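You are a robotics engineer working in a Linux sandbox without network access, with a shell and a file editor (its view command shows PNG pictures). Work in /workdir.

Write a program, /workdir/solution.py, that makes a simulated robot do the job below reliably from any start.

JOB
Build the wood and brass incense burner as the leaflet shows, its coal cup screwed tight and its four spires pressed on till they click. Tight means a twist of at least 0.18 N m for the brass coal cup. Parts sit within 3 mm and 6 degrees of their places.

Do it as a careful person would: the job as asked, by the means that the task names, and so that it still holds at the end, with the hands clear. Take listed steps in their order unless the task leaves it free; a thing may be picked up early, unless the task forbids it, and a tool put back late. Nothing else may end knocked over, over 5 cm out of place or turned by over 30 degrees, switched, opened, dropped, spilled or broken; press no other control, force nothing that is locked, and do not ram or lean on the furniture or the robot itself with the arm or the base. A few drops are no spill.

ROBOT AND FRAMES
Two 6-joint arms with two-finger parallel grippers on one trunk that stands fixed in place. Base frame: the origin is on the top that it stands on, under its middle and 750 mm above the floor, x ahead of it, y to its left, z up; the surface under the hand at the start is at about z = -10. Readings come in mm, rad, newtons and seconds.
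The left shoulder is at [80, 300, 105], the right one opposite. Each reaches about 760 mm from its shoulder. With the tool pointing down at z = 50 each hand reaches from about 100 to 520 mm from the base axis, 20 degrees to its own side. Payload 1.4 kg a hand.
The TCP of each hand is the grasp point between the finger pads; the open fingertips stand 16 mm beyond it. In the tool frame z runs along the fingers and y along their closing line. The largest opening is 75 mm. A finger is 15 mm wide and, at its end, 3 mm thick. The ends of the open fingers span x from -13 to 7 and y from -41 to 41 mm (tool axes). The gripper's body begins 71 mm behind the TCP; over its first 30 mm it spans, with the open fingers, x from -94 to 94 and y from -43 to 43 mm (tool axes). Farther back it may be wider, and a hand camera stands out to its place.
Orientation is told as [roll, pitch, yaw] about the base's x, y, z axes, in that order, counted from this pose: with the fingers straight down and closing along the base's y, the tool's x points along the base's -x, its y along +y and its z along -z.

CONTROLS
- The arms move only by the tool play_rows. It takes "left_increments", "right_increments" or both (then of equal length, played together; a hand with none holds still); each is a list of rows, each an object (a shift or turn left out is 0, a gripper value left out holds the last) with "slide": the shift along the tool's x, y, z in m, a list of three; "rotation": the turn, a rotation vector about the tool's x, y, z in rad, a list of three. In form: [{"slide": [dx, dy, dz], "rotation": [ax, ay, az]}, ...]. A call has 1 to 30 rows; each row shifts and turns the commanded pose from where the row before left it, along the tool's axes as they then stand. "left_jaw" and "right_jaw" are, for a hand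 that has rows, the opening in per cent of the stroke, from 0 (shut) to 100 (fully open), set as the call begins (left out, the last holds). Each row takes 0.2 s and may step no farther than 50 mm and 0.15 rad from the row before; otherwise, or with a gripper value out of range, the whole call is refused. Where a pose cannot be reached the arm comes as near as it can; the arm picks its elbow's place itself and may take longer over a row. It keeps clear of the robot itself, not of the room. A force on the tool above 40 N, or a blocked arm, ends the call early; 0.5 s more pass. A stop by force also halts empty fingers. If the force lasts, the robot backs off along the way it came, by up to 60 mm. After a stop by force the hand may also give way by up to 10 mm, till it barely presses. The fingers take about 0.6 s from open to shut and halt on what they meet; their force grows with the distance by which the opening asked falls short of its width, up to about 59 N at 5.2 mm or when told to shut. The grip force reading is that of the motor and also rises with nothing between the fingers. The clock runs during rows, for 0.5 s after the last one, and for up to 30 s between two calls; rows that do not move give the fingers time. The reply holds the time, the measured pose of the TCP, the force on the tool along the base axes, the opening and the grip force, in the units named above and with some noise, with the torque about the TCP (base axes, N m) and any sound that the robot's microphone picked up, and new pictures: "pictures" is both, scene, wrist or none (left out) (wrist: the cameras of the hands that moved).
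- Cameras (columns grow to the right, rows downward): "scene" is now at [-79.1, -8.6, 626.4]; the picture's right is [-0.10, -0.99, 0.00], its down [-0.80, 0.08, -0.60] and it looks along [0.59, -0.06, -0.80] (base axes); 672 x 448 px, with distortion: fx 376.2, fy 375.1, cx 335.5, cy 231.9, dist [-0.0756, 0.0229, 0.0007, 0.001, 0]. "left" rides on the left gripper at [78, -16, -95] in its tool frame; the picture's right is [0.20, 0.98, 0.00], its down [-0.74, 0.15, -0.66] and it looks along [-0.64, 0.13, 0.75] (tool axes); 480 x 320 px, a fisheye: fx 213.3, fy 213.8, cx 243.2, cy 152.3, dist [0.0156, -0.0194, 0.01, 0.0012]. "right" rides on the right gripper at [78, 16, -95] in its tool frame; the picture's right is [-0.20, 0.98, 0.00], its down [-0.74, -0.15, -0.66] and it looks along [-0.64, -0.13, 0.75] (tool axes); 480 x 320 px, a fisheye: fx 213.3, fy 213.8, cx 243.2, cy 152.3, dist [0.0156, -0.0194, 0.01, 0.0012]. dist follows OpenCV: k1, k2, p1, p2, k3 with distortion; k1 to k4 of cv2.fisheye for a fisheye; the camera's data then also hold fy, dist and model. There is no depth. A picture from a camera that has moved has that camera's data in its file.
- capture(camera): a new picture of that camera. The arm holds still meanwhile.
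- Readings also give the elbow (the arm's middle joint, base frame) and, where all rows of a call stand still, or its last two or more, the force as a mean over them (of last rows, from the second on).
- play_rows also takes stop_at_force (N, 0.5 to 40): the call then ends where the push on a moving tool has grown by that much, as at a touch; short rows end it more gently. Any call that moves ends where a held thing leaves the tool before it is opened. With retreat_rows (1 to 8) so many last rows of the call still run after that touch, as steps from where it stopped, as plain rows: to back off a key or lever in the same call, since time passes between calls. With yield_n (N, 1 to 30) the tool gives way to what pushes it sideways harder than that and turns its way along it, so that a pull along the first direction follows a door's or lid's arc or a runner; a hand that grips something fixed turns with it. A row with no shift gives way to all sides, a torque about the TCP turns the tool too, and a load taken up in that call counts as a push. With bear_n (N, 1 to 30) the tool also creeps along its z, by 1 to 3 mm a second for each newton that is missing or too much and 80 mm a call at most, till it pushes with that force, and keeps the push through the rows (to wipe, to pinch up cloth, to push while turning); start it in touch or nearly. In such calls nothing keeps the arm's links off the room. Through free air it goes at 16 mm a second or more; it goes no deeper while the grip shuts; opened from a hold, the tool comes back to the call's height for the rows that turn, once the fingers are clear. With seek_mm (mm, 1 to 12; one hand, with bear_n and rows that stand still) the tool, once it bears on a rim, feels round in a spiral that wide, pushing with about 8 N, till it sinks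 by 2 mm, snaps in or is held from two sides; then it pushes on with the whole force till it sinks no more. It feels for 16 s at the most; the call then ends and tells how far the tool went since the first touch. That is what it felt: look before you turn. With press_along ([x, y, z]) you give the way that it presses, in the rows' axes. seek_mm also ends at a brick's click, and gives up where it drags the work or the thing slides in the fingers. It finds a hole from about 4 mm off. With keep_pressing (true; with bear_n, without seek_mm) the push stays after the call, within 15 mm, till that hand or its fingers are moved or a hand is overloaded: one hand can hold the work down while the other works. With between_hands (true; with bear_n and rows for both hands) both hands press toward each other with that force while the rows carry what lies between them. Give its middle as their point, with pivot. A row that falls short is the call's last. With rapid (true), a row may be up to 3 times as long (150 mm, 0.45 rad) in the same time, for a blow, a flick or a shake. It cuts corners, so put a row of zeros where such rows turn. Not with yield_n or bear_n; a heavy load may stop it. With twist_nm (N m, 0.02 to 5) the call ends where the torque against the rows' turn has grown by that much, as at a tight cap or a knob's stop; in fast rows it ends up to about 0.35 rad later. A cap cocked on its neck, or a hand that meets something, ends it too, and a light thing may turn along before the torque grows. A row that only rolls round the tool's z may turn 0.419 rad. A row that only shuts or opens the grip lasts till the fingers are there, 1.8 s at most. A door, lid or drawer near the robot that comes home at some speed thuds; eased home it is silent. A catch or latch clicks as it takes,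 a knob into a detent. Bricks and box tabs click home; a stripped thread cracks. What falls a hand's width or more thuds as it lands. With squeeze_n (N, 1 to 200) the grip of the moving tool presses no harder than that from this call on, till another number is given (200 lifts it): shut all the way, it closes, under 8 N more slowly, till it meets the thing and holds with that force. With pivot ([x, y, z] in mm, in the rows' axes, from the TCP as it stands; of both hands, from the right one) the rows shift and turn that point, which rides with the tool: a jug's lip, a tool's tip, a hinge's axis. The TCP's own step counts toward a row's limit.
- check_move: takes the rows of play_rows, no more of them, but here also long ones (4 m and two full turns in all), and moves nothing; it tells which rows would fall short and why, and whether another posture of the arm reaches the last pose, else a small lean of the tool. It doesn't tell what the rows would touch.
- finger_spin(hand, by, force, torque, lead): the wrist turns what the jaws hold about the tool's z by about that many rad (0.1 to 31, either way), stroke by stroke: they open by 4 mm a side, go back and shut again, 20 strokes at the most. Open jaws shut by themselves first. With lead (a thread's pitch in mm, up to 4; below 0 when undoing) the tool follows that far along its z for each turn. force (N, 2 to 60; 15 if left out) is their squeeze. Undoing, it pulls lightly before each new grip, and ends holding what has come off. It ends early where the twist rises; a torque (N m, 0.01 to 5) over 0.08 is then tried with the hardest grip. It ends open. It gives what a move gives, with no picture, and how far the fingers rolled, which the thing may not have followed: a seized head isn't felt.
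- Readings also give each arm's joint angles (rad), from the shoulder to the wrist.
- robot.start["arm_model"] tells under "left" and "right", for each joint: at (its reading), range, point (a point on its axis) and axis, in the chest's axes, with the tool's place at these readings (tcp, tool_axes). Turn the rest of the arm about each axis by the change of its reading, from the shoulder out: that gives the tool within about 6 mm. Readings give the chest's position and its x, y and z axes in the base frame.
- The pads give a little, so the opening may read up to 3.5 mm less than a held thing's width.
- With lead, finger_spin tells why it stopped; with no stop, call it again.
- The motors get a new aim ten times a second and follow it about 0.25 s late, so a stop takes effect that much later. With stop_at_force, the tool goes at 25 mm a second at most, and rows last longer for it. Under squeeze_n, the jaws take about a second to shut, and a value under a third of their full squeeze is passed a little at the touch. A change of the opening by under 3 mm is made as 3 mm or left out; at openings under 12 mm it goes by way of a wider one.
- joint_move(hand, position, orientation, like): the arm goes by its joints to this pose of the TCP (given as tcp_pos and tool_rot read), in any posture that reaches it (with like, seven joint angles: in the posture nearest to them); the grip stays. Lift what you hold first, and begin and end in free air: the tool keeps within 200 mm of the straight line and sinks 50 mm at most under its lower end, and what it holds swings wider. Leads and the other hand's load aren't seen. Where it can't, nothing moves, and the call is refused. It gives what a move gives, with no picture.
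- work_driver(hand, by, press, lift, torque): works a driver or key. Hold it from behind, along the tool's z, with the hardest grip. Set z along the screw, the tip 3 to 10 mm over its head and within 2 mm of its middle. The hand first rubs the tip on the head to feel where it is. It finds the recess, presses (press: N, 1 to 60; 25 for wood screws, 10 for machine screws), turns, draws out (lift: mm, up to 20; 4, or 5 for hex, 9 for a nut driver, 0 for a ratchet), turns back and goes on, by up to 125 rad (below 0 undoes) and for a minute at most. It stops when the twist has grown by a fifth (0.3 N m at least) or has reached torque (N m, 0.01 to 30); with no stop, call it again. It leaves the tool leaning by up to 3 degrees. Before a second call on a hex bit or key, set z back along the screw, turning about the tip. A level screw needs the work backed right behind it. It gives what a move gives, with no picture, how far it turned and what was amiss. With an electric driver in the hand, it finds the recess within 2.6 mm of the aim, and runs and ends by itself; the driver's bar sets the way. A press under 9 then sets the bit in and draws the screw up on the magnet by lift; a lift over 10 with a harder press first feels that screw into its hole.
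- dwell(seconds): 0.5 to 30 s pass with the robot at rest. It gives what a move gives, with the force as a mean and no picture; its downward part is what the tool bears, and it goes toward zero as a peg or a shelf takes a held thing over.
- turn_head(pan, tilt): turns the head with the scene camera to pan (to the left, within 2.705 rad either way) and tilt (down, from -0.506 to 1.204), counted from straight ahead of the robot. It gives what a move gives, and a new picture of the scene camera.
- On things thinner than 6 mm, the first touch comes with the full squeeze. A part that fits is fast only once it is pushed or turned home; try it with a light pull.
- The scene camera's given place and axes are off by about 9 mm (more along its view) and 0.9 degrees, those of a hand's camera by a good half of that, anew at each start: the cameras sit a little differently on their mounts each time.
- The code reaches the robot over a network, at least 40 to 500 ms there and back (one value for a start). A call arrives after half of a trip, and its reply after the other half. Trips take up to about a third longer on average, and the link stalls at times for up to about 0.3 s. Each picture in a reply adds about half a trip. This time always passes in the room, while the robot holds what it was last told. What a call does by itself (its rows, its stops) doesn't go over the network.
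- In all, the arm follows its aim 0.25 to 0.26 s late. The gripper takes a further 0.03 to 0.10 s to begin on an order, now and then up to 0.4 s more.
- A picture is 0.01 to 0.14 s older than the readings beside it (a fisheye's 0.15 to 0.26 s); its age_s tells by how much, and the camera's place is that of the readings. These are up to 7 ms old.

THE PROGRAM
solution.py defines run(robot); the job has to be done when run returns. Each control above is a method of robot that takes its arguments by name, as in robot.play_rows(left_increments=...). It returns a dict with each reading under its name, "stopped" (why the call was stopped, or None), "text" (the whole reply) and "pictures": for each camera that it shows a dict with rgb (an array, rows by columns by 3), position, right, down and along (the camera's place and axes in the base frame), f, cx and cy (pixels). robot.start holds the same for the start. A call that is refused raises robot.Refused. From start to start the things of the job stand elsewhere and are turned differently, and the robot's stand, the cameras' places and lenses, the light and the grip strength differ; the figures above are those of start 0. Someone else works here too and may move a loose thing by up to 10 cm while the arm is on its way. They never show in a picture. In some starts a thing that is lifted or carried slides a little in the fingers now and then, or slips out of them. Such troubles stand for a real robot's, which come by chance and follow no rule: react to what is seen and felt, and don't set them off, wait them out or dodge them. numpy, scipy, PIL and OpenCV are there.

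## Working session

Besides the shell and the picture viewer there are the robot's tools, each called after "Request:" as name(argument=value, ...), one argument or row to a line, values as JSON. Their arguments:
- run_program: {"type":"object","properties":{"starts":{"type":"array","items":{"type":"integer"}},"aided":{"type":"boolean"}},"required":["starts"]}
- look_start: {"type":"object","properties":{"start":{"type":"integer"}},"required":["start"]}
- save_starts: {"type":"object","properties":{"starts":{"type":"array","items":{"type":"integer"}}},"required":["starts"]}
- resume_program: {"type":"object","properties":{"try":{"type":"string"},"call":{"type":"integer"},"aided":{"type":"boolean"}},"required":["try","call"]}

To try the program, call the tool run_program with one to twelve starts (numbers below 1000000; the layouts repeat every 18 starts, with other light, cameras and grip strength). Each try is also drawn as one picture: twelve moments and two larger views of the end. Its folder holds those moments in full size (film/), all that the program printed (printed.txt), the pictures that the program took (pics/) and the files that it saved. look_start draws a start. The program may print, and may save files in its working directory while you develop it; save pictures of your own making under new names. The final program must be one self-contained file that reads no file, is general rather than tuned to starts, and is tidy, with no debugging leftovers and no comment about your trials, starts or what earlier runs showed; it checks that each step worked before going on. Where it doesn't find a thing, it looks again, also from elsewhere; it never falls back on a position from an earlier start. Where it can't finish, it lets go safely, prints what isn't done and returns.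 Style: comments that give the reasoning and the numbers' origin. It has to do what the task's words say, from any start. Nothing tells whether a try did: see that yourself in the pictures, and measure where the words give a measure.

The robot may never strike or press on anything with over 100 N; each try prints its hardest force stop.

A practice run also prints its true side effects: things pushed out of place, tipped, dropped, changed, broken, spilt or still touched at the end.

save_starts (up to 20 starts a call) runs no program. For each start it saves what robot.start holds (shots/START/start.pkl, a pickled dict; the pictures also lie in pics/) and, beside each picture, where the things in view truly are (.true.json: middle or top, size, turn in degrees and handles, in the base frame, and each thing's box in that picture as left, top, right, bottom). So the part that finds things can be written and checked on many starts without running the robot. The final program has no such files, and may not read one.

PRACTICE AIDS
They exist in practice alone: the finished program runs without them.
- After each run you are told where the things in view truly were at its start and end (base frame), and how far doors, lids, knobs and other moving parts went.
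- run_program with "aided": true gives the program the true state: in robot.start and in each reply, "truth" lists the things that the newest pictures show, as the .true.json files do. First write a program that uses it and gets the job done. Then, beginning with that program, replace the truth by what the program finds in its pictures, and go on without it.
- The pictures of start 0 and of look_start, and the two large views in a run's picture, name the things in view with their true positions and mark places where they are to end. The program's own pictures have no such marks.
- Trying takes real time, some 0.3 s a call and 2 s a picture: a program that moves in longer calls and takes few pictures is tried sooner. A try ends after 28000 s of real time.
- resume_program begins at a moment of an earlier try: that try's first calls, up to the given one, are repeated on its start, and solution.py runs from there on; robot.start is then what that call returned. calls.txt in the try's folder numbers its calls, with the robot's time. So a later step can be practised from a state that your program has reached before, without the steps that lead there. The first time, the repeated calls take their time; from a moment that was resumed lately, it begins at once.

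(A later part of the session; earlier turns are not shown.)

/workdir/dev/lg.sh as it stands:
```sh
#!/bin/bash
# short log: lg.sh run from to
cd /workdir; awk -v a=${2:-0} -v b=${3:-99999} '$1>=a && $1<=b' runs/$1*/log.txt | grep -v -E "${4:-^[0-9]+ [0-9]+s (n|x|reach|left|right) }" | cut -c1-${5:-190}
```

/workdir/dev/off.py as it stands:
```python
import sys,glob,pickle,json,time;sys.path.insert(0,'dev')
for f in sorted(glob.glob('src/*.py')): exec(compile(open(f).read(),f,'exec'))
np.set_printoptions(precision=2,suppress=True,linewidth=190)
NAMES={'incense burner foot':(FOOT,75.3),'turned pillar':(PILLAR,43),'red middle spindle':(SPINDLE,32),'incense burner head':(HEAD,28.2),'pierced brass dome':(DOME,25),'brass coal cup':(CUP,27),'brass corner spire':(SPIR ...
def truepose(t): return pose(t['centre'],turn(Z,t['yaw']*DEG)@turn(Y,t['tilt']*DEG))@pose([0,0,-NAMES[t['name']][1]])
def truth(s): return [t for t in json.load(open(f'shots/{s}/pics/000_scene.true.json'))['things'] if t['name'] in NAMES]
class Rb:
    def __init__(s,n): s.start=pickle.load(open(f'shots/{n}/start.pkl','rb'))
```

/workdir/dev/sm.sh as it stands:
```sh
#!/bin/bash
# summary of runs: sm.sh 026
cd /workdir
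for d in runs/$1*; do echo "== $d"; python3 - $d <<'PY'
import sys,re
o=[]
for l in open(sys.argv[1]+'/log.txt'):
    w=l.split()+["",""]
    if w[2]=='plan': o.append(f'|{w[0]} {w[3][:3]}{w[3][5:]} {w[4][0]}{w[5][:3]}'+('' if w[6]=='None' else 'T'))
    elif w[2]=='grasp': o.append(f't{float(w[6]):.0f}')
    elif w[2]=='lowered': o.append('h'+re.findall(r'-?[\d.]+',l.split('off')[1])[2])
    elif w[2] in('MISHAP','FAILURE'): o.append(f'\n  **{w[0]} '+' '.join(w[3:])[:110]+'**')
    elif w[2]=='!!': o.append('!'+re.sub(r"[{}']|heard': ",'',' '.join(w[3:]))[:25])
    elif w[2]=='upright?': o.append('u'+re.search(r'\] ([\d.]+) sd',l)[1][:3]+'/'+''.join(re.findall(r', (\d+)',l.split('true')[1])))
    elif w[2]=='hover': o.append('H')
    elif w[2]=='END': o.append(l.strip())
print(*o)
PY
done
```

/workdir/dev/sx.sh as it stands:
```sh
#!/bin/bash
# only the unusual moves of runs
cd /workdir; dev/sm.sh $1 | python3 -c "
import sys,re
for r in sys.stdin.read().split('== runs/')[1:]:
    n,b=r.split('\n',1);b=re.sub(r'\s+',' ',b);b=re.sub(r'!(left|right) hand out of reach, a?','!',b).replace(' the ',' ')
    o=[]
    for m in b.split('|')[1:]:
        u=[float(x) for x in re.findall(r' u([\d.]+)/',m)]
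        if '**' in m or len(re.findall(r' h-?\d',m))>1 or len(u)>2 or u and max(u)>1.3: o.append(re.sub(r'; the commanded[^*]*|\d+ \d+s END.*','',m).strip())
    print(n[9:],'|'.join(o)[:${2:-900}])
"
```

Request:
run_program(
  starts=[110,112,116,117,118,119,120,121,122,123,128,132],
  aided=true,
)

```text
start 110: the program ran to its end; ended at 1415 s after 882 calls; force stops 0; side effects: none; picture: runs/071_start110/film.png
truly, at the start (base frame, mm): incense burner foot middle [428.0, -143.0, 68.0], turned 141.0 degrees; turned pillar middle [362.0, 153.0, 45.0], turned -120.0 degrees; turned pillar middle [336.0, 108.0, 45.0], turned -120.0 degrees; turned pillar middle [317.0, 179.0, 45.0], turned -120.0 degrees; turned pillar middle [291.0, 134.0, 45.0], turned -120.0 degrees; red middle spindle middle [429.0, 222.0, 25.0], turned 26.0 degrees; incense burner head middle [223.0, -119.0, 21.0], turned -140.0 degrees; pierced brass dome middle [355.0, -340.0, 18.0], turned 133.0 degrees; brass coal cup middle [496.0, -365.0, 20.0], turned 179.0 degrees; brass corner spire middle [116.0, 221.0, 0.0], turned -45.0 degrees; brass corner spire middle [182.0, 229.0, 0.0], turned -96.0 degrees; brass corner spire middle [309.0, 40.0, 0.0], turned 145.0 degrees; brass corner spire middle [207.0, 99.0, 0.0], turned 38.0 degrees; pillar holder middle [327.0, 144.0, 3.0], turned -120.0 degrees; leaflet middle [599.0, 186.0, 125.0], turned -90.0 degrees; tin of brass polish middle [705.0, -492.0, 7.0], turned -77.0 degrees
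truly, at the end (base frame, mm): incense burner foot middle [427.0, -140.0, 68.0], turned 140.0 degrees; turned pillar middle [424.0, -97.0, 79.0], turned -101.0 degrees; turned pillar middle [430.0, -182.0, 79.0], turned -87.0 degrees; turned pillar middle [385.0, -143.0, 79.0], turned -176.0 degrees; turned pillar middle [469.0, -137.0, 79.0], turned 169.0 degrees; red middle spindle middle [427.0, -140.0, 79.0], turned -36.0 degrees; incense burner head middle [427.0, -140.0, 138.0], turned 138.0 degrees; pierced brass dome middle [355.0, -340.0, 18.0], turned 133.0 degrees; brass coal cup middle [427.0, -140.0, 159.0], turned 110.0 degrees; brass corner spire middle [432.0, -214.0, 175.0], turned -165.0 degrees; brass corner spire middle [423.0, -65.0, 175.0], turned 131.0 degrees; brass corner spire middle [332.0, 73.0, 0.0], turned 51.0 degrees; brass corner spire middle [353.0, -144.0, 175.0], turned 121.0 degrees
FAILURE too many moves have failed

start 112: the program ran to its end; ended at 1350 s after 800 calls; force stops 0; side effects: none; picture: runs/071_start112/film.png
truly, at the start (base frame, mm): incense burner foot middle [284.0, -118.0, 72.0], turned 11.0 degrees; turned pillar middle [373.0, 164.0, 48.0], turned -90.0 degrees; turned pillar middle [373.0, 112.0, 48.0], turned -90.0 degrees; turned pillar middle [321.0, 164.0, 48.0], turned -90.0 degrees; turned pillar middle [321.0, 112.0, 48.0], turned -90.0 degrees; red middle spindle middle [359.0, 292.0, 28.0], turned -28.0 degrees; incense burner head middle [249.0, -399.0, 24.0], turned -147.0 degrees; pierced brass dome middle [513.0, -202.0, 21.0], turned 109.0 degrees; brass coal cup middle [522.0, -103.0, 23.0], turned 49.0 degrees; brass corner spire middle [335.0, -11.0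, 4.0], turned -158.0 degrees; brass corner spire middle [323.0, 239.0, 4.0], turned 90.0 degrees; brass corner spire middle [158.0, 38.0, 4.0], turned 113.0 degrees; brass corner spire middle [310.0, 316.0, 4.0], turned 32.0 degrees; pillar holder middle [347.0, 138.0, 6.0], turned -90.0 degrees; leaflet middle [597.0, 206.0, 129.0], turned -107.0 degrees; tin of brass polish middle [647.0, -496.0, 10.0], turned -84.0 degrees
truly, at the end (base frame, mm): incense burner foot middle [285.0, -121.0, 72.0], turned 10.0 degrees; turned pillar middle [250.0, -97.0, 82.0], turned -67.0 degrees; turned pillar middle [309.0, -87.0, 82.0], turned -111.0 degrees; turned pillar middle [260.0, -156.0, 82.0], turned -81.0 degrees; turned pillar middle [319.0, -146.0, 82.0], turned -50.0 degrees; red middle spindle middle [284.0, -122.0, 82.0], turned -163.0 degrees; incense burner head middle [285.0, -121.0, 142.0], turned 9.0 degrees; pierced brass dome middle [284.0, -121.0, 208.0], turned 133.0 degrees; brass coal cup middle [285.0, -121.0, 163.0], turned 54.0 degrees; brass corner spire middle [241.0, -181.0, 179.0], turned 157.0 degrees; brass corner spire middle [329.0, -61.0, 179.0], turned 120.0 degrees; brass corner spire middle [345.0, -165.0, 179.0], turned -140.0 degrees; brass corner spire middle [225.0, -77.0, 179.0], turned 106.0 degrees
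BUILT

start 116: the program ran to its end; ended at 1534 s after 895 calls; force stops 0; side effects: none; picture: runs/071_start116/film.png
truly, at the start (base frame, mm): incense burner foot middle [389.0, -7.0, 72.0], turned -6.0 degrees; turned pillar middle [194.0, 145.0, 49.0], turned -90.0 degrees; turned pillar middle [194.0, 93.0, 49.0], turned -90.0 degrees; turned pillar middle [142.0, 145.0, 49.0], turned -90.0 degrees; turned pillar middle [142.0, 93.0, 49.0], turned -90.0 degrees; red middle spindle middle [234.0, -99.0, 29.0], turned -93.0 degrees; incense burner head middle [262.0, -363.0, 25.0], turned -102.0 degrees; pierced brass dome middle [388.0, -146.0, 22.0], turned 141.0 degrees; brass coal cup middle [141.0, -205.0, 24.0], turned 91.0 degrees; brass corner spire middle [267.0, 363.0, 5.0], turned -80.0 degrees; brass corner spire middle [265.0, 119.0, 5.0], turned -35.0 degrees; brass corner spire middle [208.0, 253.0, 5.0], turned -78.0 degrees; brass corner spire middle [256.0, 425.0, 5.0], turned 18.0 degrees; tin of brass polish middle [629.0, -435.0, 11.0], turned -81.0 degrees; pillar holder middle [168.0, 119.0, 7.0], turned -90.0 degrees; leaflet middle [609.0, 33.0, 130.0], turned -94.0 degrees
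truly, at the end (base frame, mm): incense burner foot middle [391.0, -5.0, 72.0], turned -6.0 degrees; turned pillar middle [364.0, 28.0, 83.0], turned -112.0 degrees; turned pillar middle [417.0, -39.0, 83.0], turned -67.0 degrees; turned pillar middle [357.0, -32.0, 83.0], turned -131.0 degrees; red middle spindle middle [390.0, -5.0, 83.0], turned -84.0 degrees; incense burner head middle [390.0, -5.0, 143.0], turned -8.0 degrees; pierced brass dome middle [390.0, -4.0, 209.0], turned 146.0 degrees; brass coal cup middle [391.0, -5.0, 164.0], turned 114.0 degrees; brass corner spire middle [449.0, 40.0, 179.0], turned 129.0 degrees; brass corner spire middle [435.0, -64.0, 179.0], turned -146.0 degrees; brass corner spire middle [331.0, -50.0, 179.0], turned 143.0 degrees; brass corner spire middle [345.0, 54.0, 179.0], turned 139.0 degrees
BUILT

start 117: the program ran to its end; ended at 1314 s after 806 calls; force stops 0; side effects: none; picture: runs/071_start117/film.png
truly, at the start (base frame, mm): incense burner foot middle [376.0, 10.0, 74.0], turned -66.0 degrees; turned pillar middle [117.0, 88.0, 51.0], turned -40.0 degrees; turned pillar middle [157.0, 55.0, 51.0], turned -40.0 degrees; turned pillar middle [84.0, 48.0, 51.0], turned -40.0 degrees; turned pillar middle [124.0, 15.0, 51.0], turned -40.0 degrees; red middle spindle middle [176.0, 314.0, 31.0], turned -116.0 degrees; incense burner head middle [548.0, -158.0, 27.0], turned 101.0 degrees; pierced brass dome middle [325.0, -165.0, 24.0], turned -109.0 degrees; brass coal cup middle [323.0, -345.0, 26.0], turned 158.0 degrees; brass corner spire middle [270.0, 82.0, 6.0], turned -108.0 degrees; brass corner spire middle [259.0, 211.0, 6.0], turned -43.0 degrees; brass corner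 spire middle [242.0, -94.0, 6.0], turned 175.0 degrees; brass corner spire middle [199.0, -17.0, 6.0], turned -164.0 degrees; leaflet middle [480.0, 261.0, 131.0], turned -43.0 degrees; pillar holder middle [121.0, 51.0, 9.0], turned -40.0 degrees
truly, at the end (base frame, mm): incense burner foot middle [376.0, 8.0, 74.0], turned -67.0 degrees; turned pillar middle [392.0, 47.0, 85.0], turned -83.0 degrees; turned pillar middle [359.0, -31.0, 85.0], turned -54.0 degrees; turned pillar middle [337.0, 25.0, 85.0], turned -140.0 degrees; red middle spindle middle [377.0, 8.0, 85.0], turned 148.0 degrees; incense burner head middle [376.0, 8.0, 145.0], turned 112.0 degrees; pierced brass dome middle [375.0, 8.0, 211.0], turned -102.0 degrees; brass coal cup middle [376.0, 8.0, 166.0], turned 167.0 degrees; brass corner spire middle [444.0, -21.0, 181.0], turned 96.0 degrees; brass corner spire middle [308.0, 37.0, 181.0], turned 145.0 degrees; brass corner spire middle [406.0, 76.0, 181.0], turned -115.0 degrees; brass corner spire middle [347.0, -60.0, 181.0], turned 92.0 degrees; leaflet middle [480.0, 261.0, 131.0], turned -43.0 degrees
BUILT

start 118: the program ran to its end; ended at 1036 s after 664 calls; force stops 0; side effects: none; picture: runs/071_start118/film.png
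truly, at the start (base frame, mm): incense burner foot middle [402.0, 228.0, 68.0], turned 135.0 degrees; turned pillar middle [273.0, 467.0, 45.0], turned -87.0 degrees; turned pillar middle [276.0, 415.0, 45.0], turned -87.0 degrees; turned pillar middle [221.0, 464.0, 45.0], turned -87.0 degrees; turned pillar middle [224.0, 412.0, 45.0], turned -87.0 degrees; red middle spindle middle [407.0, 482.0, 25.0], turned 8.0 degrees; incense burner head middle [174.0, 49.0, 21.0], turned 141.0 degrees; pierced brass dome middle [474.0, -9.0, 18.0], turned -119.0 degrees; brass coal cup middle [216.0, -147.0, 20.0], turned 96.0 degrees; brass corner spire middle [265.0, 256.0, 0.0], turned -171.0 degrees; brass corner spire middle [112.0, 561.0, 0.0], turned -136.0 degrees; brass corner spire middle [495.0, 464.0, 0.0], turned 69.0 degrees; brass corner spire middle [244.0, 647.0, 0.0], turned -1.0 degrees; pillar holder middle [248.0, 440.0, 3.0], turned -87.0 degrees; tin of brass polish middle [698.0, -194.0, 7.0], turned -74.0 degrees
truly, at the end (base frame, mm): incense burner foot middle [401.0, 229.0, 68.0], turned 132.0 degrees; turned pillar middle [403.0, 272.0, 78.0], turned 176.0 degrees; turned pillar middle [397.0, 187.0, 78.0], turned 131.0 degrees; turned pillar middle [358.0, 232.0, 78.0], turned -152.0 degrees; red middle spindle middle [400.0, 229.0, 78.0], turned -55.0 degrees; incense burner head middle [400.0, 230.0, 138.0], turned -139.0 degrees; pierced brass dome middle [400.0, 230.0, 204.0], turned -92.0 degrees; brass coal cup middle [401.0, 229.0, 159.0], turned 97.0 degrees; brass corner spire middle [326.0, 235.0, 175.0], turned 118.0 degrees; brass corner spire middle [405.0, 304.0, 175.0], turned 127.0 degrees; brass corner spire middle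 [395.0, 156.0, 175.0], turned -169.0 degrees; brass corner spire middle [474.0, 225.0, 175.0], turned 160.0 degrees
BUILT

start 119: the program ran to its end; ended at 740 s after 393 calls; force stops 0; side effects: none; picture: runs/071_start119/film.png
truly, at the start (base frame, mm): incense burner foot middle [330.0, -54.0, 71.0], turned -92.0 degrees; turned pillar middle [411.0, 221.0, 48.0], turned -95.0 degrees; turned pillar middle [407.0, 169.0, 48.0], turned -95.0 degrees; turned pillar middle [360.0, 226.0, 48.0], turned -95.0 degrees; turned pillar middle [355.0, 174.0, 48.0], turned -95.0 degrees; red middle spindle middle [405.0, 72.0, 28.0], turned 114.0 degrees; incense burner head middle [290.0, -259.0, 24.0], turned 165.0 degrees; pierced brass dome middle [424.0, -299.0, 21.0], turned 14.0 degrees; brass coal cup middle [556.0, -406.0, 23.0], turned 88.0 degrees; brass corner spire middle [504.0, 188.0, 3.0], turned 94.0 degrees; brass corner spire middle [133.0, 163.0, 3.0], turned 171.0 degrees; brass corner spire middle [191.0, 4.0, 3.0], turned -21.0 degrees; brass corner spire middle [459.0, 32.0, 3.0], turned 5.0 degrees; pillar holder middle [383.0, 197.0, 6.0], turned -95.0 degrees; tin of brass polish middle [679.0, -486.0, 10.0], turned -79.0 degrees; leaflet middle [685.0, 72.0, 129.0], turned -95.0 degrees
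truly, at the end (base frame, mm): incense burner foot middle [332.0, -54.0, 71.0], turned -92.0 degrees; turned pillar middle [441.0, 22.0, 13.0], turned 105.0 degrees; turned pillar middle [305.0, -84.0, 81.0], turned -175.0 degrees; turned pillar middle [310.0, -50.0, 78.0], turned 162.0 degrees; turned pillar middle [361.0, -84.0, 82.0], turned 81.0 degrees; red middle spindle middle [333.0, -54.0, 82.0], turned 113.0 degrees; incense burner head middle [290.0, -259.0, 24.0], turned 165.0 degrees; pierced brass dome middle [424.0, -299.0, 21.0], turned 14.0 degrees; brass coal cup middle [556.0, -406.0, 23.0], turned 88.0 degrees; brass corner spire middle [504.0, 188.0, 3.0], turned 94.0 degrees; brass corner spire middle [133.0, 163.0, 3.0], turned 171.0 degrees; brass corner spire middle [191.0, 4.0, 3.0], turned -21.0 degrees; brass corner spire middle [457.0, 46.0, 3.0], turned 95.0 degrees
FAILURE too many moves have failed

start 120: the program ran to its end; ended at 1175 s after 740 calls; force stops 0; side effects: none; picture: runs/071_start120/film.png
truly, at the start (base frame, mm): incense burner foot middle [323.0, -90.0, 70.0], turned -40.0 degrees; turned pillar middle [289.0, 120.0, 47.0], turned -75.0 degrees; turned pillar middle [303.0, 70.0, 47.0], turned -75.0 degrees; turned pillar middle [239.0, 107.0, 47.0], turned -75.0 degrees; turned pillar middle [252.0, 57.0, 47.0], turned -75.0 degrees; red middle spindle middle [542.0, 37.0, 26.0], turned 15.0 degrees; incense burner head middle [430.0, -285.0, 23.0], turned 104.0 degrees; pierced brass dome middle [210.0, -510.0, 20.0], turned 173.0 degrees; brass coal cup middle [298.0, -312.0, 22.0], turned -178.0 degrees; brass corner spire middle [198.0, 217.0, 2.0], turned 6.0 degrees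; brass corner spire middle [221.0, 273.0, 2.0], turned 111.0 degrees; brass corner spire middle [391.0, 25.0, 2.0], turned 142.0 degrees; brass corner spire middle [454.0, -74.0, 2.0], turned -132.0 degrees; pillar holder middle [271.0, 88.0, 5.0], turned -75.0 degrees; leaflet middle [702.0, -33.0, 127.0], turned -94.0 degrees; tin of brass polish middle [662.0, -574.0, 9.0], turned -82.0 degrees
truly, at the end (base frame, mm): incense burner foot middle [323.0, -91.0, 70.0], turned -40.0 degrees; turned pillar middle [365.0, -88.0, 80.0], turned -145.0 degrees; turned pillar middle [319.0, -49.0, 80.0], turned -41.0 degrees; turned pillar middle [326.0, -133.0, 80.0], turned -71.0 degrees; turned pillar middle [280.0, -94.0, 80.0], turned -131.0 degrees; red middle spindle middle [322.0, -91.0, 80.0], turned -11.0 degrees; incense burner head middle [322.0, -91.0, 140.0], turned 49.0 degrees; pierced brass dome middle [323.0, -90.0, 206.0], turned -90.0 degrees; brass coal cup middle [323.0, -91.0, 161.0], turned 125.0 degrees; brass corner spire middle [318.0, -17.0, 177.0], turned 124.0 degrees; brass corner spire middle [248.0, -96.0, 177.0], turned 123.0 degrees; brass corner spire middle [327.0, -165.0, 177.0], turned -143.0 degrees; brass corner spire middle [397.0, -86.0, 177.0], turned 112.0 degrees
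BUILT

start 121: the program ran to its end; ended at 1174 s after 702 calls; force stops 0; side effects: none; picture: runs/071_start121/film.png
truly, at the start (base frame, mm): incense burner foot middle [318.0, -120.0, 75.0], turned 89.0 degrees; turned pillar middle [390.0, 105.0, 51.0], turned -102.0 degrees; turned pillar middle [379.0, 54.0, 51.0], turned -102.0 degrees; turned pillar middle [339.0, 116.0, 51.0], turned -102.0 degrees; turned pillar middle [328.0, 65.0, 51.0], turned -102.0 degrees; red middle spindle middle [206.0, 294.0, 31.0], turned -27.0 degrees; incense burner head middle [249.0, -355.0, 27.0], turned 78.0 degrees; pierced brass dome middle [381.0, -395.0, 24.0], turned 0.0 degrees; brass coal cup middle [396.0, -297.0, 26.0], turned 6.0 degrees; brass corner spire middle [244.0, 192.0, 7.0], turned 0.0 degrees; brass corner spire middle [307.0, 224.0, 7.0], turned 53.0 degrees; brass corner spire middle [454.0, 96.0, 7.0], turned 130.0 degrees; brass corner spire middle [135.0, -26.0, 7.0], turned 89.0 degrees; pillar holder middle [359.0, 85.0, 9.0], turned -102.0 degrees; leaflet middle [638.0, 37.0, 132.0], turned -84.0 degrees; tin of brass polish middle [649.0, -583.0, 13.0], turned -80.0 degrees
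truly, at the end (base frame, mm): incense burner foot middle [316.0, -122.0, 75.0], turned 89.0 degrees; turned pillar middle [286.0, -91.0, 85.0], turned -123.0 degrees; turned pillar middle [285.0, -151.0, 85.0], turned -123.0 degrees; red middle spindle middle [316.0, -122.0, 85.0], turned -85.0 degrees; incense burner head middle [315.0, -121.0, 145.0], turned 88.0 degrees; pierced brass dome middle [315.0, -122.0, 211.0], turned 41.0 degrees; brass coal cup middle [316.0, -122.0, 166.0], turned -25.0 degrees; brass corner spire middle [265.0, -67.0, 182.0], turned 121.0 degrees; brass corner spire middle [370.0, -71.0, 182.0], turned 122.0 degrees; brass corner spire middle [261.0, -172.0, 182.0], turned 175.0 degrees; brass corner spire middle [366.0, -176.0, 182.0], turned -161.0 degrees
BUILT

start 122: the program ran to its end; ended at 1368 s after 781 calls; force stops 0; side effects: none; picture: runs/071_start122/film.png
truly, at the start (base frame, mm): incense burner foot middle [399.0, 91.0, 75.0], turned 2.0 degrees; turned pillar middle [250.0, 219.0, 52.0], turned -97.0 degrees; turned pillar middle [243.0, 168.0, 52.0], turned -97.0 degrees; turned pillar middle [198.0, 226.0, 52.0], turned -97.0 degrees; turned pillar middle [192.0, 174.0, 52.0], turned -97.0 degrees; red middle spindle middle [394.0, -47.0, 32.0], turned 172.0 degrees; incense burner head middle [260.0, -188.0, 28.0], turned 93.0 degrees; pierced brass dome middle [191.0, 12.0, 25.0], turned -178.0 degrees; brass coal cup middle [125.0, -199.0, 27.0], turned -115.0 degrees; brass corner spire middle [290.0, 59.0, 7.0], turned 104.0 degrees; brass corner spire middle [411.0, 246.0, 7.0], turned 90.0 degrees; brass corner spire middle [404.0, 379.0, 7.0], turned 145.0 degrees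; brass corner spire middle [111.0, 181.0, 7.0], turned -123.0 degrees; pillar holder middle [221.0, 197.0, 10.0], turned -97.0 degrees; leaflet middle [638.0, 177.0, 132.0], turned -99.0 degrees; tin of brass polish middle [660.0, -398.0, 14.0], turned -81.0 degrees
truly, at the end (base frame, mm): incense burner foot middle [399.0, 92.0, 75.0], turned -1.0 degrees; turned pillar middle [368.0, 62.0, 86.0], turned -106.0 degrees; turned pillar middle [369.0, 122.0, 86.0], turned -137.0 degrees; red middle spindle middle [399.0, 92.0, 86.0], turned -175.0 degrees; incense burner head middle [399.0, 92.0, 145.0], turned 88.0 degrees; pierced brass dome middle [399.0, 92.0, 211.0], turned -166.0 degrees; brass coal cup middle [399.0, 92.0, 166.0], turned -105.0 degrees; brass corner spire middle [348.0, 146.0, 182.0], turned -154.0 degrees; brass corner spire middle [453.0, 142.0, 182.0], turned -36.0 degrees; brass corner spire middle [345.0, 41.0, 182.0], turned -167.0 degrees; brass corner spire middle [449.0, 37.0, 182.0], turned -128.0 degrees
BUILT

start 123: the program ran to its end; ended at 1388 s after 882 calls; force stops 0; side effects: none; picture: runs/071_start123/film.png
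truly, at the start (base frame, mm): incense burner foot middle [340.0, -177.0, 73.0], turned -87.0 degrees; turned pillar middle [128.0, 131.0, 50.0], turned -64.0 degrees; turned pillar middle [151.0, 84.0, 50.0], turned -64.0 degrees; turned pillar middle [82.0, 108.0, 50.0], turned -64.0 degrees; turned pillar middle [104.0, 61.0, 50.0], turned -64.0 degrees; red middle spindle middle [155.0, -13.0, 30.0], turned -138.0 degrees; incense burner head middle [271.0, 38.0, 26.0], turned 173.0 degrees; pierced brass dome middle [275.0, -338.0, 23.0], turned 1.0 degrees; brass coal cup middle [194.0, -160.0, 25.0], turned 91.0 degrees; brass corner spire middle [161.0, 219.0, 5.0], turned 136.0 degrees; brass corner spire middle [214.0, 306.0, 5.0], turned 131.0 degrees; brass corner spire middle [339.0, 188.0, 5.0], turned -35.0 degrees; brass corner spire middle [403.0, 208.0, 5.0], turned 30.0 degrees; leaflet middle [582.0, 152.0, 131.0], turned -94.0 degrees; tin of brass polish middle [616.0, -429.0, 12.0], turned -77.0 degrees; pillar holder middle [116.0, 96.0, 8.0], turned -64.0 degrees
truly, at the end (base frame, mm): incense burner foot middle [340.0, -176.0, 73.0], turned -87.0 degrees; turned pillar middle [311.0, -208.0, 84.0], turned -88.0 degrees; turned pillar middle [309.0, -148.0, 84.0], turned -58.0 degrees; turned pillar middle [371.0, -206.0, 84.0], turned -164.0 degrees; red middle spindle middle [339.0, -177.0, 84.0], turned 164.0 degrees; incense burner head middle [340.0, -177.0, 144.0], turned -179.0 degrees; pierced brass dome middle [339.0, -176.0, 210.0], turned 46.0 degrees; brass coal cup middle [340.0, -176.0, 165.0], turned 60.0 degrees; brass corner spire middle [289.0, -230.0, 180.0], turned 148.0 degrees; brass corner spire middle [391.0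, -123.0, 180.0], turned 134.0 degrees; brass corner spire middle [394.0, -228.0, 180.0], turned 90.0 degrees; brass corner spire middle [286.0, -125.0, 180.0], turned 121.0 degrees
BUILT

start 128: the program ran to its end; ended at 1097 s after 686 calls; force stops 0; side effects: none; picture: runs/071_start128/film.png
truly, at the start (base frame, mm): incense burner foot middle [428.0, -143.0, 74.0], turned 141.0 degrees; turned pillar middle [362.0, 153.0, 51.0], turned -120.0 degrees; turned pillar middle [336.0, 108.0, 51.0], turned -120.0 degrees; turned pillar middle [317.0, 179.0, 51.0], turned -120.0 degrees; turned pillar middle [291.0, 134.0, 51.0], turned -120.0 degrees; red middle spindle middle [429.0, 222.0, 31.0], turned 26.0 degrees; incense burner head middle [223.0, -119.0, 27.0], turned -140.0 degrees; pierced brass dome middle [355.0, -340.0, 24.0], turned 133.0 degrees; brass coal cup middle [496.0, -365.0, 26.0], turned 179.0 degrees; brass corner spire middle [116.0, 221.0, 6.0], turned -45.0 degrees; brass corner spire middle [182.0, 229.0, 6.0], turned -96.0 degrees; brass corner spire middle [309.0, 40.0, 6.0], turned 145.0 degrees; brass corner spire middle [207.0, 99.0, 6.0], turned 38.0 degrees; pillar holder middle [327.0, 144.0, 9.0], turned -120.0 degrees; leaflet middle [599.0, 186.0, 131.0], turned -90.0 degrees; tin of brass polish middle [705.0, -492.0, 13.0], turned -77.0 degrees
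truly, at the end (base frame, mm): incense burner foot middle [429.0, -144.0, 74.0], turned 141.0 degrees; turned pillar middle [386.0, -148.0, 85.0], turned -175.0 degrees; turned pillar middle [425.0, -102.0, 85.0], turned -100.0 degrees; turned pillar middle [433.0, -186.0, 85.0], turned -115.0 degrees; red middle spindle middle [429.0, -144.0, 85.0], turned -14.0 degrees; incense burner head middle [429.0, -144.0, 144.0], turned 140.0 degrees; pierced brass dome middle [428.0, -145.0, 210.0], turned 153.0 degrees; brass coal cup middle [429.0, -144.0, 165.0], turned 98.0 degrees; brass corner spire middle [503.0, -137.0, 181.0], turned -129.0 degrees; brass corner spire middle [423.0, -70.0, 181.0], turned 141.0 degrees; brass corner spire middle [435.0, -218.0, 181.0], turned -159.0 degrees; brass corner spire middle [355.0, -150.0, 181.0], turned 124.0 degrees
BUILT

start 132: the program ran to its end; ended at 1413 s after 953 calls; force stops 0; side effects: none; picture: runs/071_start132/film.png
truly, at the start (base frame, mm): incense burner foot middle [202.0, -214.0, 72.0], turned 9.0 degrees; turned pillar middle [285.0, -26.0, 49.0], turned -126.0 degrees; turned pillar middle [255.0, -68.0, 49.0], turned -126.0 degrees; turned pillar middle [243.0, 5.0, 49.0], turned -126.0 degrees; turned pillar middle [213.0, -37.0, 49.0], turned -126.0 degrees; red middle spindle middle [244.0, 178.0, 29.0], turned 57.0 degrees; incense burner head middle [219.0, -447.0, 25.0], turned 48.0 degrees; pierced brass dome middle [388.0, -369.0, 22.0], turned 91.0 degrees; brass coal cup middle [378.0, -598.0, 24.0], turned -150.0 degrees; brass corner spire middle [395.0, 8.0, 4.0], turned -96.0 degrees; brass corner spire middle [351.0, -289.0, 4.0], turned 31.0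 degrees; brass corner spire middle [365.0, -193.0, 4.0], turned 103.0 degrees; brass corner spire middle [52.0, 80.0, 4.0], turned -15.0 degrees; pillar holder middle [249.0, -31.0, 7.0], turned -126.0 degrees; leaflet middle [654.0, -87.0, 130.0], turned -100.0 degrees; black cake of wool middle [665.0, 624.0, 27.0], turned -93.0 degrees
truly, at the end (base frame, mm): incense burner foot middle [201.0, -204.0, 72.0], turned -15.0 degrees; turned pillar middle [179.0, -167.0, 83.0], turned -151.0 degrees; turned pillar middle [221.0, -241.0, 83.0], turned 165.0 degrees; turned pillar middle [237.0, -183.0, 83.0], turned -163.0 degrees; turned pillar middle [163.0, -225.0, 83.0], turned -136.0 degrees; red middle spindle middle [201.0, -204.0, 83.0], turned 42.0 degrees; incense burner head middle [200.0, -205.0, 143.0], turned 74.0 degrees; pierced brass dome middle [201.0, -204.0, 209.0], turned 135.0 degrees; brass coal cup middle [201.0, -204.0, 164.0], turned -170.0 degrees; brass corner spire middle [164.0, -140.0, 179.0], turned 90.0 degrees; brass corner spire middle [237.0, -269.0, 179.0], turned 71.0 degrees; brass corner spire middle [136.0, -241.0, 179.0], turned 132.0 degrees; brass corner spire middle [265.0, -168.0, 179.0], turned -105.0 degrees
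BUILT
```

```bash
cd /workdir; dev/sx.sh 071 1000
```

```text
110 102 pil3 r0.5 t24 h11.2 h10.8 h11. h1.1 u1.2/2 u0.2/1 **177 pillar does not sit right **|179 pil3 r1.1 t32 h10.8 h0.5 u0.0/1|550 spi1 l1.2 t90 h5.6 h2.1 t30 !snap|703 spi2 r1.5 t90 !stopped: stopped in row 1 **715 right arm stopped: stopped in row 11 (right hand): held thing left tool; commanded pose is now**|753 spi0 r1.4 t90 h5.5 h3.7 t30 !snap **835 no hand can bring spire to its place ** **839 no hand can bring spire to its place ** **843 no hand can bring spire to its place ** **847 no hand can bring spire to its place ** **851 no hand can bring spire to its place ** **855 no hand can bring spire to its place ** **859 no hand can bring spire to its place ** **863 no hand can bring spire to its place ** **867 no hand can bring spire to its place **|871 spi2 l8.4T **877 spire needs another grip ** **878 no hand can bring spire to its place ** **879 too many moves have failed **
112 19 spi l0.3 t40 !stopped: stopped in row 5 **33 left arm stopped: stopped in row 5 (left hand): held thing left tool; commanded pose is now th**|36 spi l1.1 **39 spindle needs another grip **|272 cup r1.0 **277 coal cup is not where it was ** H H
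116 185 pil1 r0.0 t24 h10.6 h0.3 u0.2/1|225 hea r0.2 **228 head is not where it was **|272 cup l2.1 t48 h8.9 h10.2 h9.9 h4.4 t38
117 153 pil2 r0.5 t32 h11.1 h10.7 h11. h1. u0.6/1 u0.2/1 **216 pillar does not sit right **|551 spi2 l1.8 t77 !stopped: stopped in row 2 **563 left arm stopped: stopped in row 25 (left hand): held thing left tool; commanded pose is now t**|567 spi3 r2.0 t64 h5.5 h1.5
118 511 spi2 l3.3 t90 h4.7 h1.3 t30 !snap
119 158 pil1 l0.0 t24 h13.1 h11.9 h11.8 h1.2 u1.1/4 u0.2/3 **233 pillar does not sit right ** H H|245 pil1 l0.4 **258 pillar is not where it was ** H H|309 pil0 l1.0 **315 pillar is not where it was ** H|326 pil1 r2.7 !!!**329 right arm stopped: row 1 (row 1: arm would meet robot's body; short by 40.0 mm and 0.052 rad) **|332 pil1 r2.7 !!!**335 right arm stopped: row 1 (row 1: arm would meet robot's body; short by 5.0 mm and 0.017 rad) ** H **338 there is no clear way for right arm ** H !!!**341 right arm stopped: row 1 (row 1: arm would meet robot's body; short by 32.0 mm and 0.035 rad) **|341 pil1 r2.9 !!!**344 right arm stopped: row 1 (row 1: arm would meet robot's body; short by 5.0 mm and 0.017 rad) **|347 pil1 r3.6 !!!**350 right arm stopped: row 1 (row 1: arm would meet robot's body; short by 6.0 mm and 0.0 rad) **|353 pil1 r3.4 !!!**356 right arm stopped: row 1 (row 1: arm would meet robot's body; short by 8.0 mm and 0.017 rad) ** H **359 there is no clear way for right arm ** H **
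120 
121 183 hea r0.2 **188 head is not where it was **
122 436 spi2 l1.7 t64 !stopped: stopped in row 1 **449 left arm stopped: stopped in row 19 (left hand): held thing left tool; commanded pose is now t**|453 spi0 l3.1 **458 spire needs another grip **
123 153 pil1 l0.3 t32 h11.2 h1.1 u0.2/0|435 spi2 l1.2 t90 h6. h8. h2.5|567 spi3 l3.1 **572 spire needs another grip **|573 spi3 l1.4 t90 h7.9 h9.4 h2.5 t30 !snap
128 599 spi2 l11.T ! **605 left arm stopped: row 4 (row 4: arm would meet robot's body; short by 6.0 mm and 0.0 rad) **
132 163 pil0 l0.3 t32 h1.5 u0.5/0 u0.3/0 **195 pillar does not sit right **|197 pil0 l0.6 t32 h11.8 h1.1 u0.6/1 u0.3/1|341 cup r2.1 **346 coal cup is not where it was **|352 cup r2.4 t38 h3.2 !**565 right arm stopped: row 1 (row 1: arm would meet robot's body; short by 2.0 mm and 0.087 rad) ** t48|656 spi0 r3.0 t51 h7.7 h5.8 h2. !snap
```

```bash
cd /workdir && dev/lg.sh 071_start119 158 262 ' n |reach' 175
```

```text
158 224s   pic46 l: foot+92(0.0,0.1) pilla0+96(0.0,0.0) spind+83(0.0,-0.0) pilla2+90(0.0,-0.1) pilla3+91(0.0,-0.2)
158 224s ADVANCE pillar
158 224s plan pilla1 left 0.05 None 0.09
161 232s   pic47 l: holde+89(0.9,0.2) pilla1+95(0.2,0.1)
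163 233s   pic48 l: holde+89(0.3,0.1) pilla1+97(0.2,0.2)
165 235s   pic49 l: holde+89(0.3,0.1) pilla1+93(0.1,0.1)
168 239s grasp left pilla1 tilt 23.81 push [-0.1 0. 0.2] tz 20 -30 F [1.6 0.3 0.4] w 16.8
170 241s   pic50 l: pilla1+93(0.2,0.0)
170 241s place left pilla1 
171 246s TRUE pill(301,-19,112 y-137 t0)
173 247s   pic51 l: foot+96(0.8,0.9) pilla1+86(0.1,-0.1) pilla3+98(0.3,0.2) pilla2+95(0.0,-0.0) spind+92(0.0,0.0)
174 247s   pic52 s: foot+83(0.1,0.2) pilla3+0(0.1,-0.1) spind+72(0.0,-0.0) pilla0+94(0.1,0.1) pilla1+82(3.7,-1.5)
177 250s   pic53 l: foot+96(2.3,0.5) pilla1+59(1.4,-0.3) pilla3+99(0.3,-0.5) pilla2+96(0.1,0.0)
184 256s lower off [ 0.5 -0.1 15.7] [-0. -0.2 -0. ] push [-0.2 0. 0.3] tz -35 0 F [-0.8 1.6 -0.5] w 16.8 sd [1.4 1.1 1.1 0.4 1. 2.5]
189 262s lowered None off [ 0.4 -0.4 13.1] [-0.1 -0.7 -0.1] push [ 0.3 -0.5 -3.4] tz 15 20 F [-1.8 2.7 -5.4] w 16.8
190 262s   pic54 l: foot+94(1.9,0.8) pilla1+58(0.2,0.0) pilla3+99(0.2,-0.2) pilla2+94(0.1,0.1) pilla0+77(0.0,0.0)
191 264s x (0,) off [-0.1 -2. 13.8] [-0.4 0.3 -0.4] push [-0.1 0.1 0.5] tz -2 0 F [ 0.1 -1.2 1.2] w 16.8
194 267s lower off [-0.3 -0.2 15. ] [ 0.2 -0. -0. ] push [0.1 0.1 0.2] tz 18 10 F [-2.4 2.4 -1.7] w 16.8 sd [1.1 0.8 0.7 0.3 1. 2.5]
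199 273s lowered None off [ 0.6 0.9 11.9] [-0. -0.4 -0. ] push [ 0.1 -0.5 -3.1] tz -5 -30 F [ 3.3 -3.6 0.6] w 16.8
200 273s   pic55 l: foot+95(0.6,0.3) pilla1+55(0.0,-0.1) pilla3+99(0.1,-0.1) pilla2+92(0.0,0.0) spind+88(0.0,-0.0)
201 275s x (0,) off [ 0.7 1.6 14.5] [-0.1 -0.1 -0.1] push [-0.1 -0. 0.1] tz 18 60 F [ 1.4 -1.4 2.2] w 16.8
203 276s lower off [ 0.4 0.2 16.2] [ 0. -0.3 0.2] push [-0.1 -0. -0.6] tz 4 -60 F [ 0.6 -1.5 1.4] w 16.8 sd [1.1 0.8 0.7 0.3 0.9 2.6]
207 282s lowered None off [-0.6 0.4 11.8] [ 0.1 -0.5 -0.2] push [ 0.2 -0.6 -3.1] tz 19 10 F [ 0.2 -0.7 -3.2] w 16.8
208 282s   pic56 l: foot+94(0.9,0.4) pilla1+51(0.1,-0.0) pilla3+97(0.1,-0.1) pilla2+93(0.0,0.0) spind+88(0.0,-0.0)
209 284s x (0,) off [-1.7 1.7 13.4] [ 0.4 -0.1 -0.1] push [-0.2 0.1 0.5] tz -1 -60 F [-1. 0.9 -0.1] w 16.8
217 290s lower off [ 0.4 0.4 14.3] [ 0. -0. 0.] push [-0.1 0.3 0.5] tz -40 40 F [-0. 1. -0.2] w 16.8 sd [1.2 1. 0.9 0.3 0.9 2.6]
224 298s lowered None off [0.5 0.3 1.2] [ 0.1 -0.2 0.2] push [ 0.1 -0.3 -1.6] tz -66 10 F [-0.8 1.4 -3.1] w 16.8
225 298s   pic57 l: foot+94(1.4,0.6) pilla3+95(0.1,-0.2) pilla1+53(0.5,0.2) pilla2+95(0.0,0.0) spind+82(0.0,-0.0)
225 298s upright? [-0.2 -0. 0.3] 1.18 sd [0.6 0.2 0.4 0.3 0.8 2.6] push [ 0.1 -0.3 -1.6] true [(82.0, 4)]
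229 302s   pic58 l: foot+93(0.5,0.5) pilla3+98(0.1,-0.2) pilla1+51(0.3,0.0) pilla2+94(0.0,0.0) spind+85(0.0,-0.0)
229 302s upright? [-0.1 0.2 0.3] 0.26 sd [0.6 0.2 0.4 0.2 0.8 2.6] push [-0.2 0. -0.1] true [(83.0, 3)]
230 304s TRUE pill(441,22,13 y103 t75) pill(305,-84,81 y-175 t2) pill(310,-50,78 y163 t47) pill(309,75,5 y-14 t90) spir(457,46,3 y95 t90)
231 306s TRUE pill(217,98,5 y166 t90)
232 306s   pic59 l: foot+96(0.6,0.9) pilla1-33 pilla3-20 pilla2-13 spind+76(0.6,-0.2) pilla0-0
233 306s   pic60 s: foot+84(0.9,0.7) pilla3+0(0.0,0.0) spind+54(0.0,-0.0) pilla0-11 pilla1+0(5.6,0.0)
233 306s sits pilla1 False [-0.7 6.8 -0. ] 0.99
233 306s MISHAP the pillar does not sit right
233 306s DISENGAGE
235 309s   pic61 l: foot+95(0.3,0.8) pilla3-14 pilla2-10 spind+80(0.7,-0.6) pilla0-7
236 309s   pic62 s: pilla3+0(0.0,0.0) pilla0-12
236 309s hover [333.5 -53.3 60. ]
241 321s   pic63 r: pilla3+49(2.3,0.4) pilla0-5 pilla2-2
241 321s hover [364.1 -24.7 81.1]
243 328s   pic64 r: pilla0-0 pilla2-0 pilla3+73(4.9,-1.6)
244 328s   pic65 r: foot+72(6.4,3.1) pilla1-16 spind+60(0.7,0.5) pilla3-20 pilla0+67(15.9,-4.2)
244 328s adopt pilla0 [170. 584.1 8.8] 90 True
244 328s adopt pilla2 [216. 104. 8.8] 90 True
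245 331s   pic66 s:
245 331s ADVANCE pillar
245 331s plan pilla1 left 0.49 None 0.19
251 346s   pic67 l: foot+96(2.5,3.0) pilla1-28 pilla3-17 spind+76(0.7,-0.5)
253 349s   pic68 l: foot+95(1.1,0.7) pilla1-8 pilla3-28 spind+78(0.5,-0.2)
255 351s   pic69 l: foot+91(0.4,0.4) pilla1-15 pilla3-26 spind+69(0.3,-0.2)
258 355s MISHAP the pillar is not where it was
258 355s DISENGAGE
260 357s   pic70 l: foot+93(1.1,0.5) pilla3-23 spind+75(0.4,-0.5)
261 357s   pic71 s: pilla3+0(0.4,-0.1)
261 357s hover [333.2 -53. 60. ]
```

```bash
cd /workdir && cat dev/ov.py; python3 dev/ov.py 071_start119 51,53,57,58 330,230,630,530 1.6 2; cat dev/fitlib.py
```

```text
import sys,glob,cv2;sys.path.insert(0,'dev');from show import grid
d=glob.glob(f'runs/{sys.argv[1]}*')[0];ns=[int(x) for x in sys.argv[2].split(',')]
box=list(map(int,sys.argv[3].split(','))) if len(sys.argv)>3 and sys.argv[3]!='-' else [0,0,1344,896];sc=float(sys.argv[4]) if len(sys.argv)>4 else 1
ims=[]
for n in ns:
    im=cv2.imread(f'{d}/ov_{n:03d}.jpg')[box[1]:box[3],box[0]:box[2]];im=cv2.resize(im,None,fx=sc,fy=sc,interpolation=cv2.INTER_AREA if sc<1 else cv2.INTER_CUBIC);cv2.putText(im,str(n),(4,14),0,.5,(0,255,0),1);ims.append(im)
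grid(ims,int(sys.argv[5]) if len(sys.argv)>5 else len(ims))
exec(open('dev/off.py').read())
KINDS=[k for k,_ in NAMES.values()]
class Run:
    def __init__(s,run):
        s.d=glob.glob(f'runs/{run}*')[0];s.rec=pickle.load(open(s.d+'/rec.pkl','rb'));s.fits=pickle.load(open(s.d+'/fits.pkl','rb'))
        s.pics=[None]+[p for n,k,r in s.rec[1:] for p in r.get('pictures',{}).values()];s.v={}
    def view(s,n):
        if n not in s.v: s.v={n:View(s.pics[n])}
        return s.v[n]
    def inputs(s,f):
        k=KINDS[f['kind']]
        scene=[(k.shape,f['start'])]+[(KINDS[a].shape if isinstance(a,int) else fingers(a) if isinstance(a,float) else Shape([Balls(*a)]),b) for a,b in f['scene']]
        m=k.body.middle;noise=variances(0.15,0.25);noise[:3,:3]+=np.outer(*[0.003*(inverse(f['start'])[:3,3]-m)]*2)
        return s.view(f['pic']),scene,f['spread']+restated(noise,pose(m))
U=np.r_[1,1,1,DEG,DEG,DEG]
def draw(view,scene,frame,box=None,S=3,label=''):
    im=cv2.resize((255*np.clip(view.colour[...,::-1],0,1)**.6).astype(np.uint8),None,fx=S,fy=S,interpolation=cv2.INTER_CUBIC)
    o=Outline(view,[(scene[0][0],frame)]+scene[1:]);p=o.project(frame)[0]
    q=o.quality(frame) if len(p) else 0
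    if len(p):
      met=(abs(o.misses(frame))<1)&(o.strength>.25*o.trust)
      for (x,y),m,t in zip(p*S+(S-1)/2,met,o.trust): cv2.circle(im,(int(round(x)),int(round(y))),1 if t>.7 else 0,(0,255,0) if m else (255,0,255),-1)
    if box is None: box=np.r_[np.maximum(p.min(0)-12,0),p.max(0)+12].astype(int) if len(p) else [0,0,50,50]
    im=im[box[1]*S:box[3]*S,box[0]*S:box[2]*S]
    im=np.ascontiguousarray(im[::-1,::-1] if view.fisheye else im);cv2.putText(im,f'{label} {q:.2f}',(2,12),0,.45,(255,255,0));return im
def sheet(ims,W=1500,name='v/a.png'):
    rows=[[]]
    for im in ims:
        if sum(i.shape[1]+2 for i in rows[-1])+im.shape[1]>W and rows[-1]: rows.append([])
        rows[-1].append(im[:,:W])
    out=np.zeros((sum(max(i.shape[0] for i in r)+2 for r in rows),min(W,max(sum(i.shape[1]+2 for i in r) for r in rows)),3),np.uint8);y=0
    for r in rows:
        x=0
        for i in r: out[y:y+i.shape[0],x:x+i.shape[1]]=i;x+=i.shape[1]+2
        y+=max(i.shape[0] for i in r)+2
    cv2.imwrite(name,out)
from scipy.spatial import cKDTree
def dims(make,p0,data,free,rounds=3,sig=1.5):
    """data: list of [view,F,others]"""
    p=dict(p0)
    for rd in range(rounds):
        sh=make(p);H=np.eye(len(free))/sig**2;g=np.array([(p[k]-p0[k])/sig**2 for k in free])
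        alts=[make({**p,k:p[k]+0.02}) for k in free];ss=[]
        for d in data:
            view=d[0];f=Fit(view,[(sh,d[1])]+d[2],variances(1.,1.));F=d[1]=f.frame;o=f.outline
            if f.quality==0: continue
            e=o.misses(F);w=o.trust*o.strength**2/(1+(e/0.9)**2)**2;ss.append(f.quality)
            J=np.einsum('np,npi->ni',o.across,o.flow(F));K=[]
            for a in alts:
                E=[b.edges(inverse(F)[:3,3]) for b in a.bodies]
                P=np.vstack([a.marks[:,:3]]+[x[0] for x in E]);A=np.vstack([a.marks[:,3:6]]+[x[1] for x in E])
                dd,j=cKDTree(np.c_[P,A*5]).query(np.c_[o.points,o.along*5])
                Q=P[j]+A[j]*((o.points-P[j])*A[j]).sum(1)[:,None]
                k=((view.pixels(apply(F,Q))-o.found)*o.across).sum(1)-e
                K.append(np.where(norm(Q-o.points)<0.1,k/0.02,0))
            K=np.array(K).T
            A=J.T@(J*w[:,None])+np.diag(1/np.array([10,10,10,.05,.05,.05])**2);Bm=J.T@(K*w[:,None])
            H+=K.T@(K*w[:,None])-Bm.T@np.linalg.solve(A,Bm);g+=K.T@(w*e)-Bm.T@np.linalg.solve(A,J.T@(w*e))
        x=-np.linalg.solve(H,g)
        for k,v in zip(free,x):p[k]+=v
    sd=np.sqrt(np.diag(np.linalg.inv(H)))*0.5
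    print(' '.join(f'{k}={p[k]:.2f}±{s:.2f}' for k,s in zip(free,sd)),np.round(ss,2))
    return p
```

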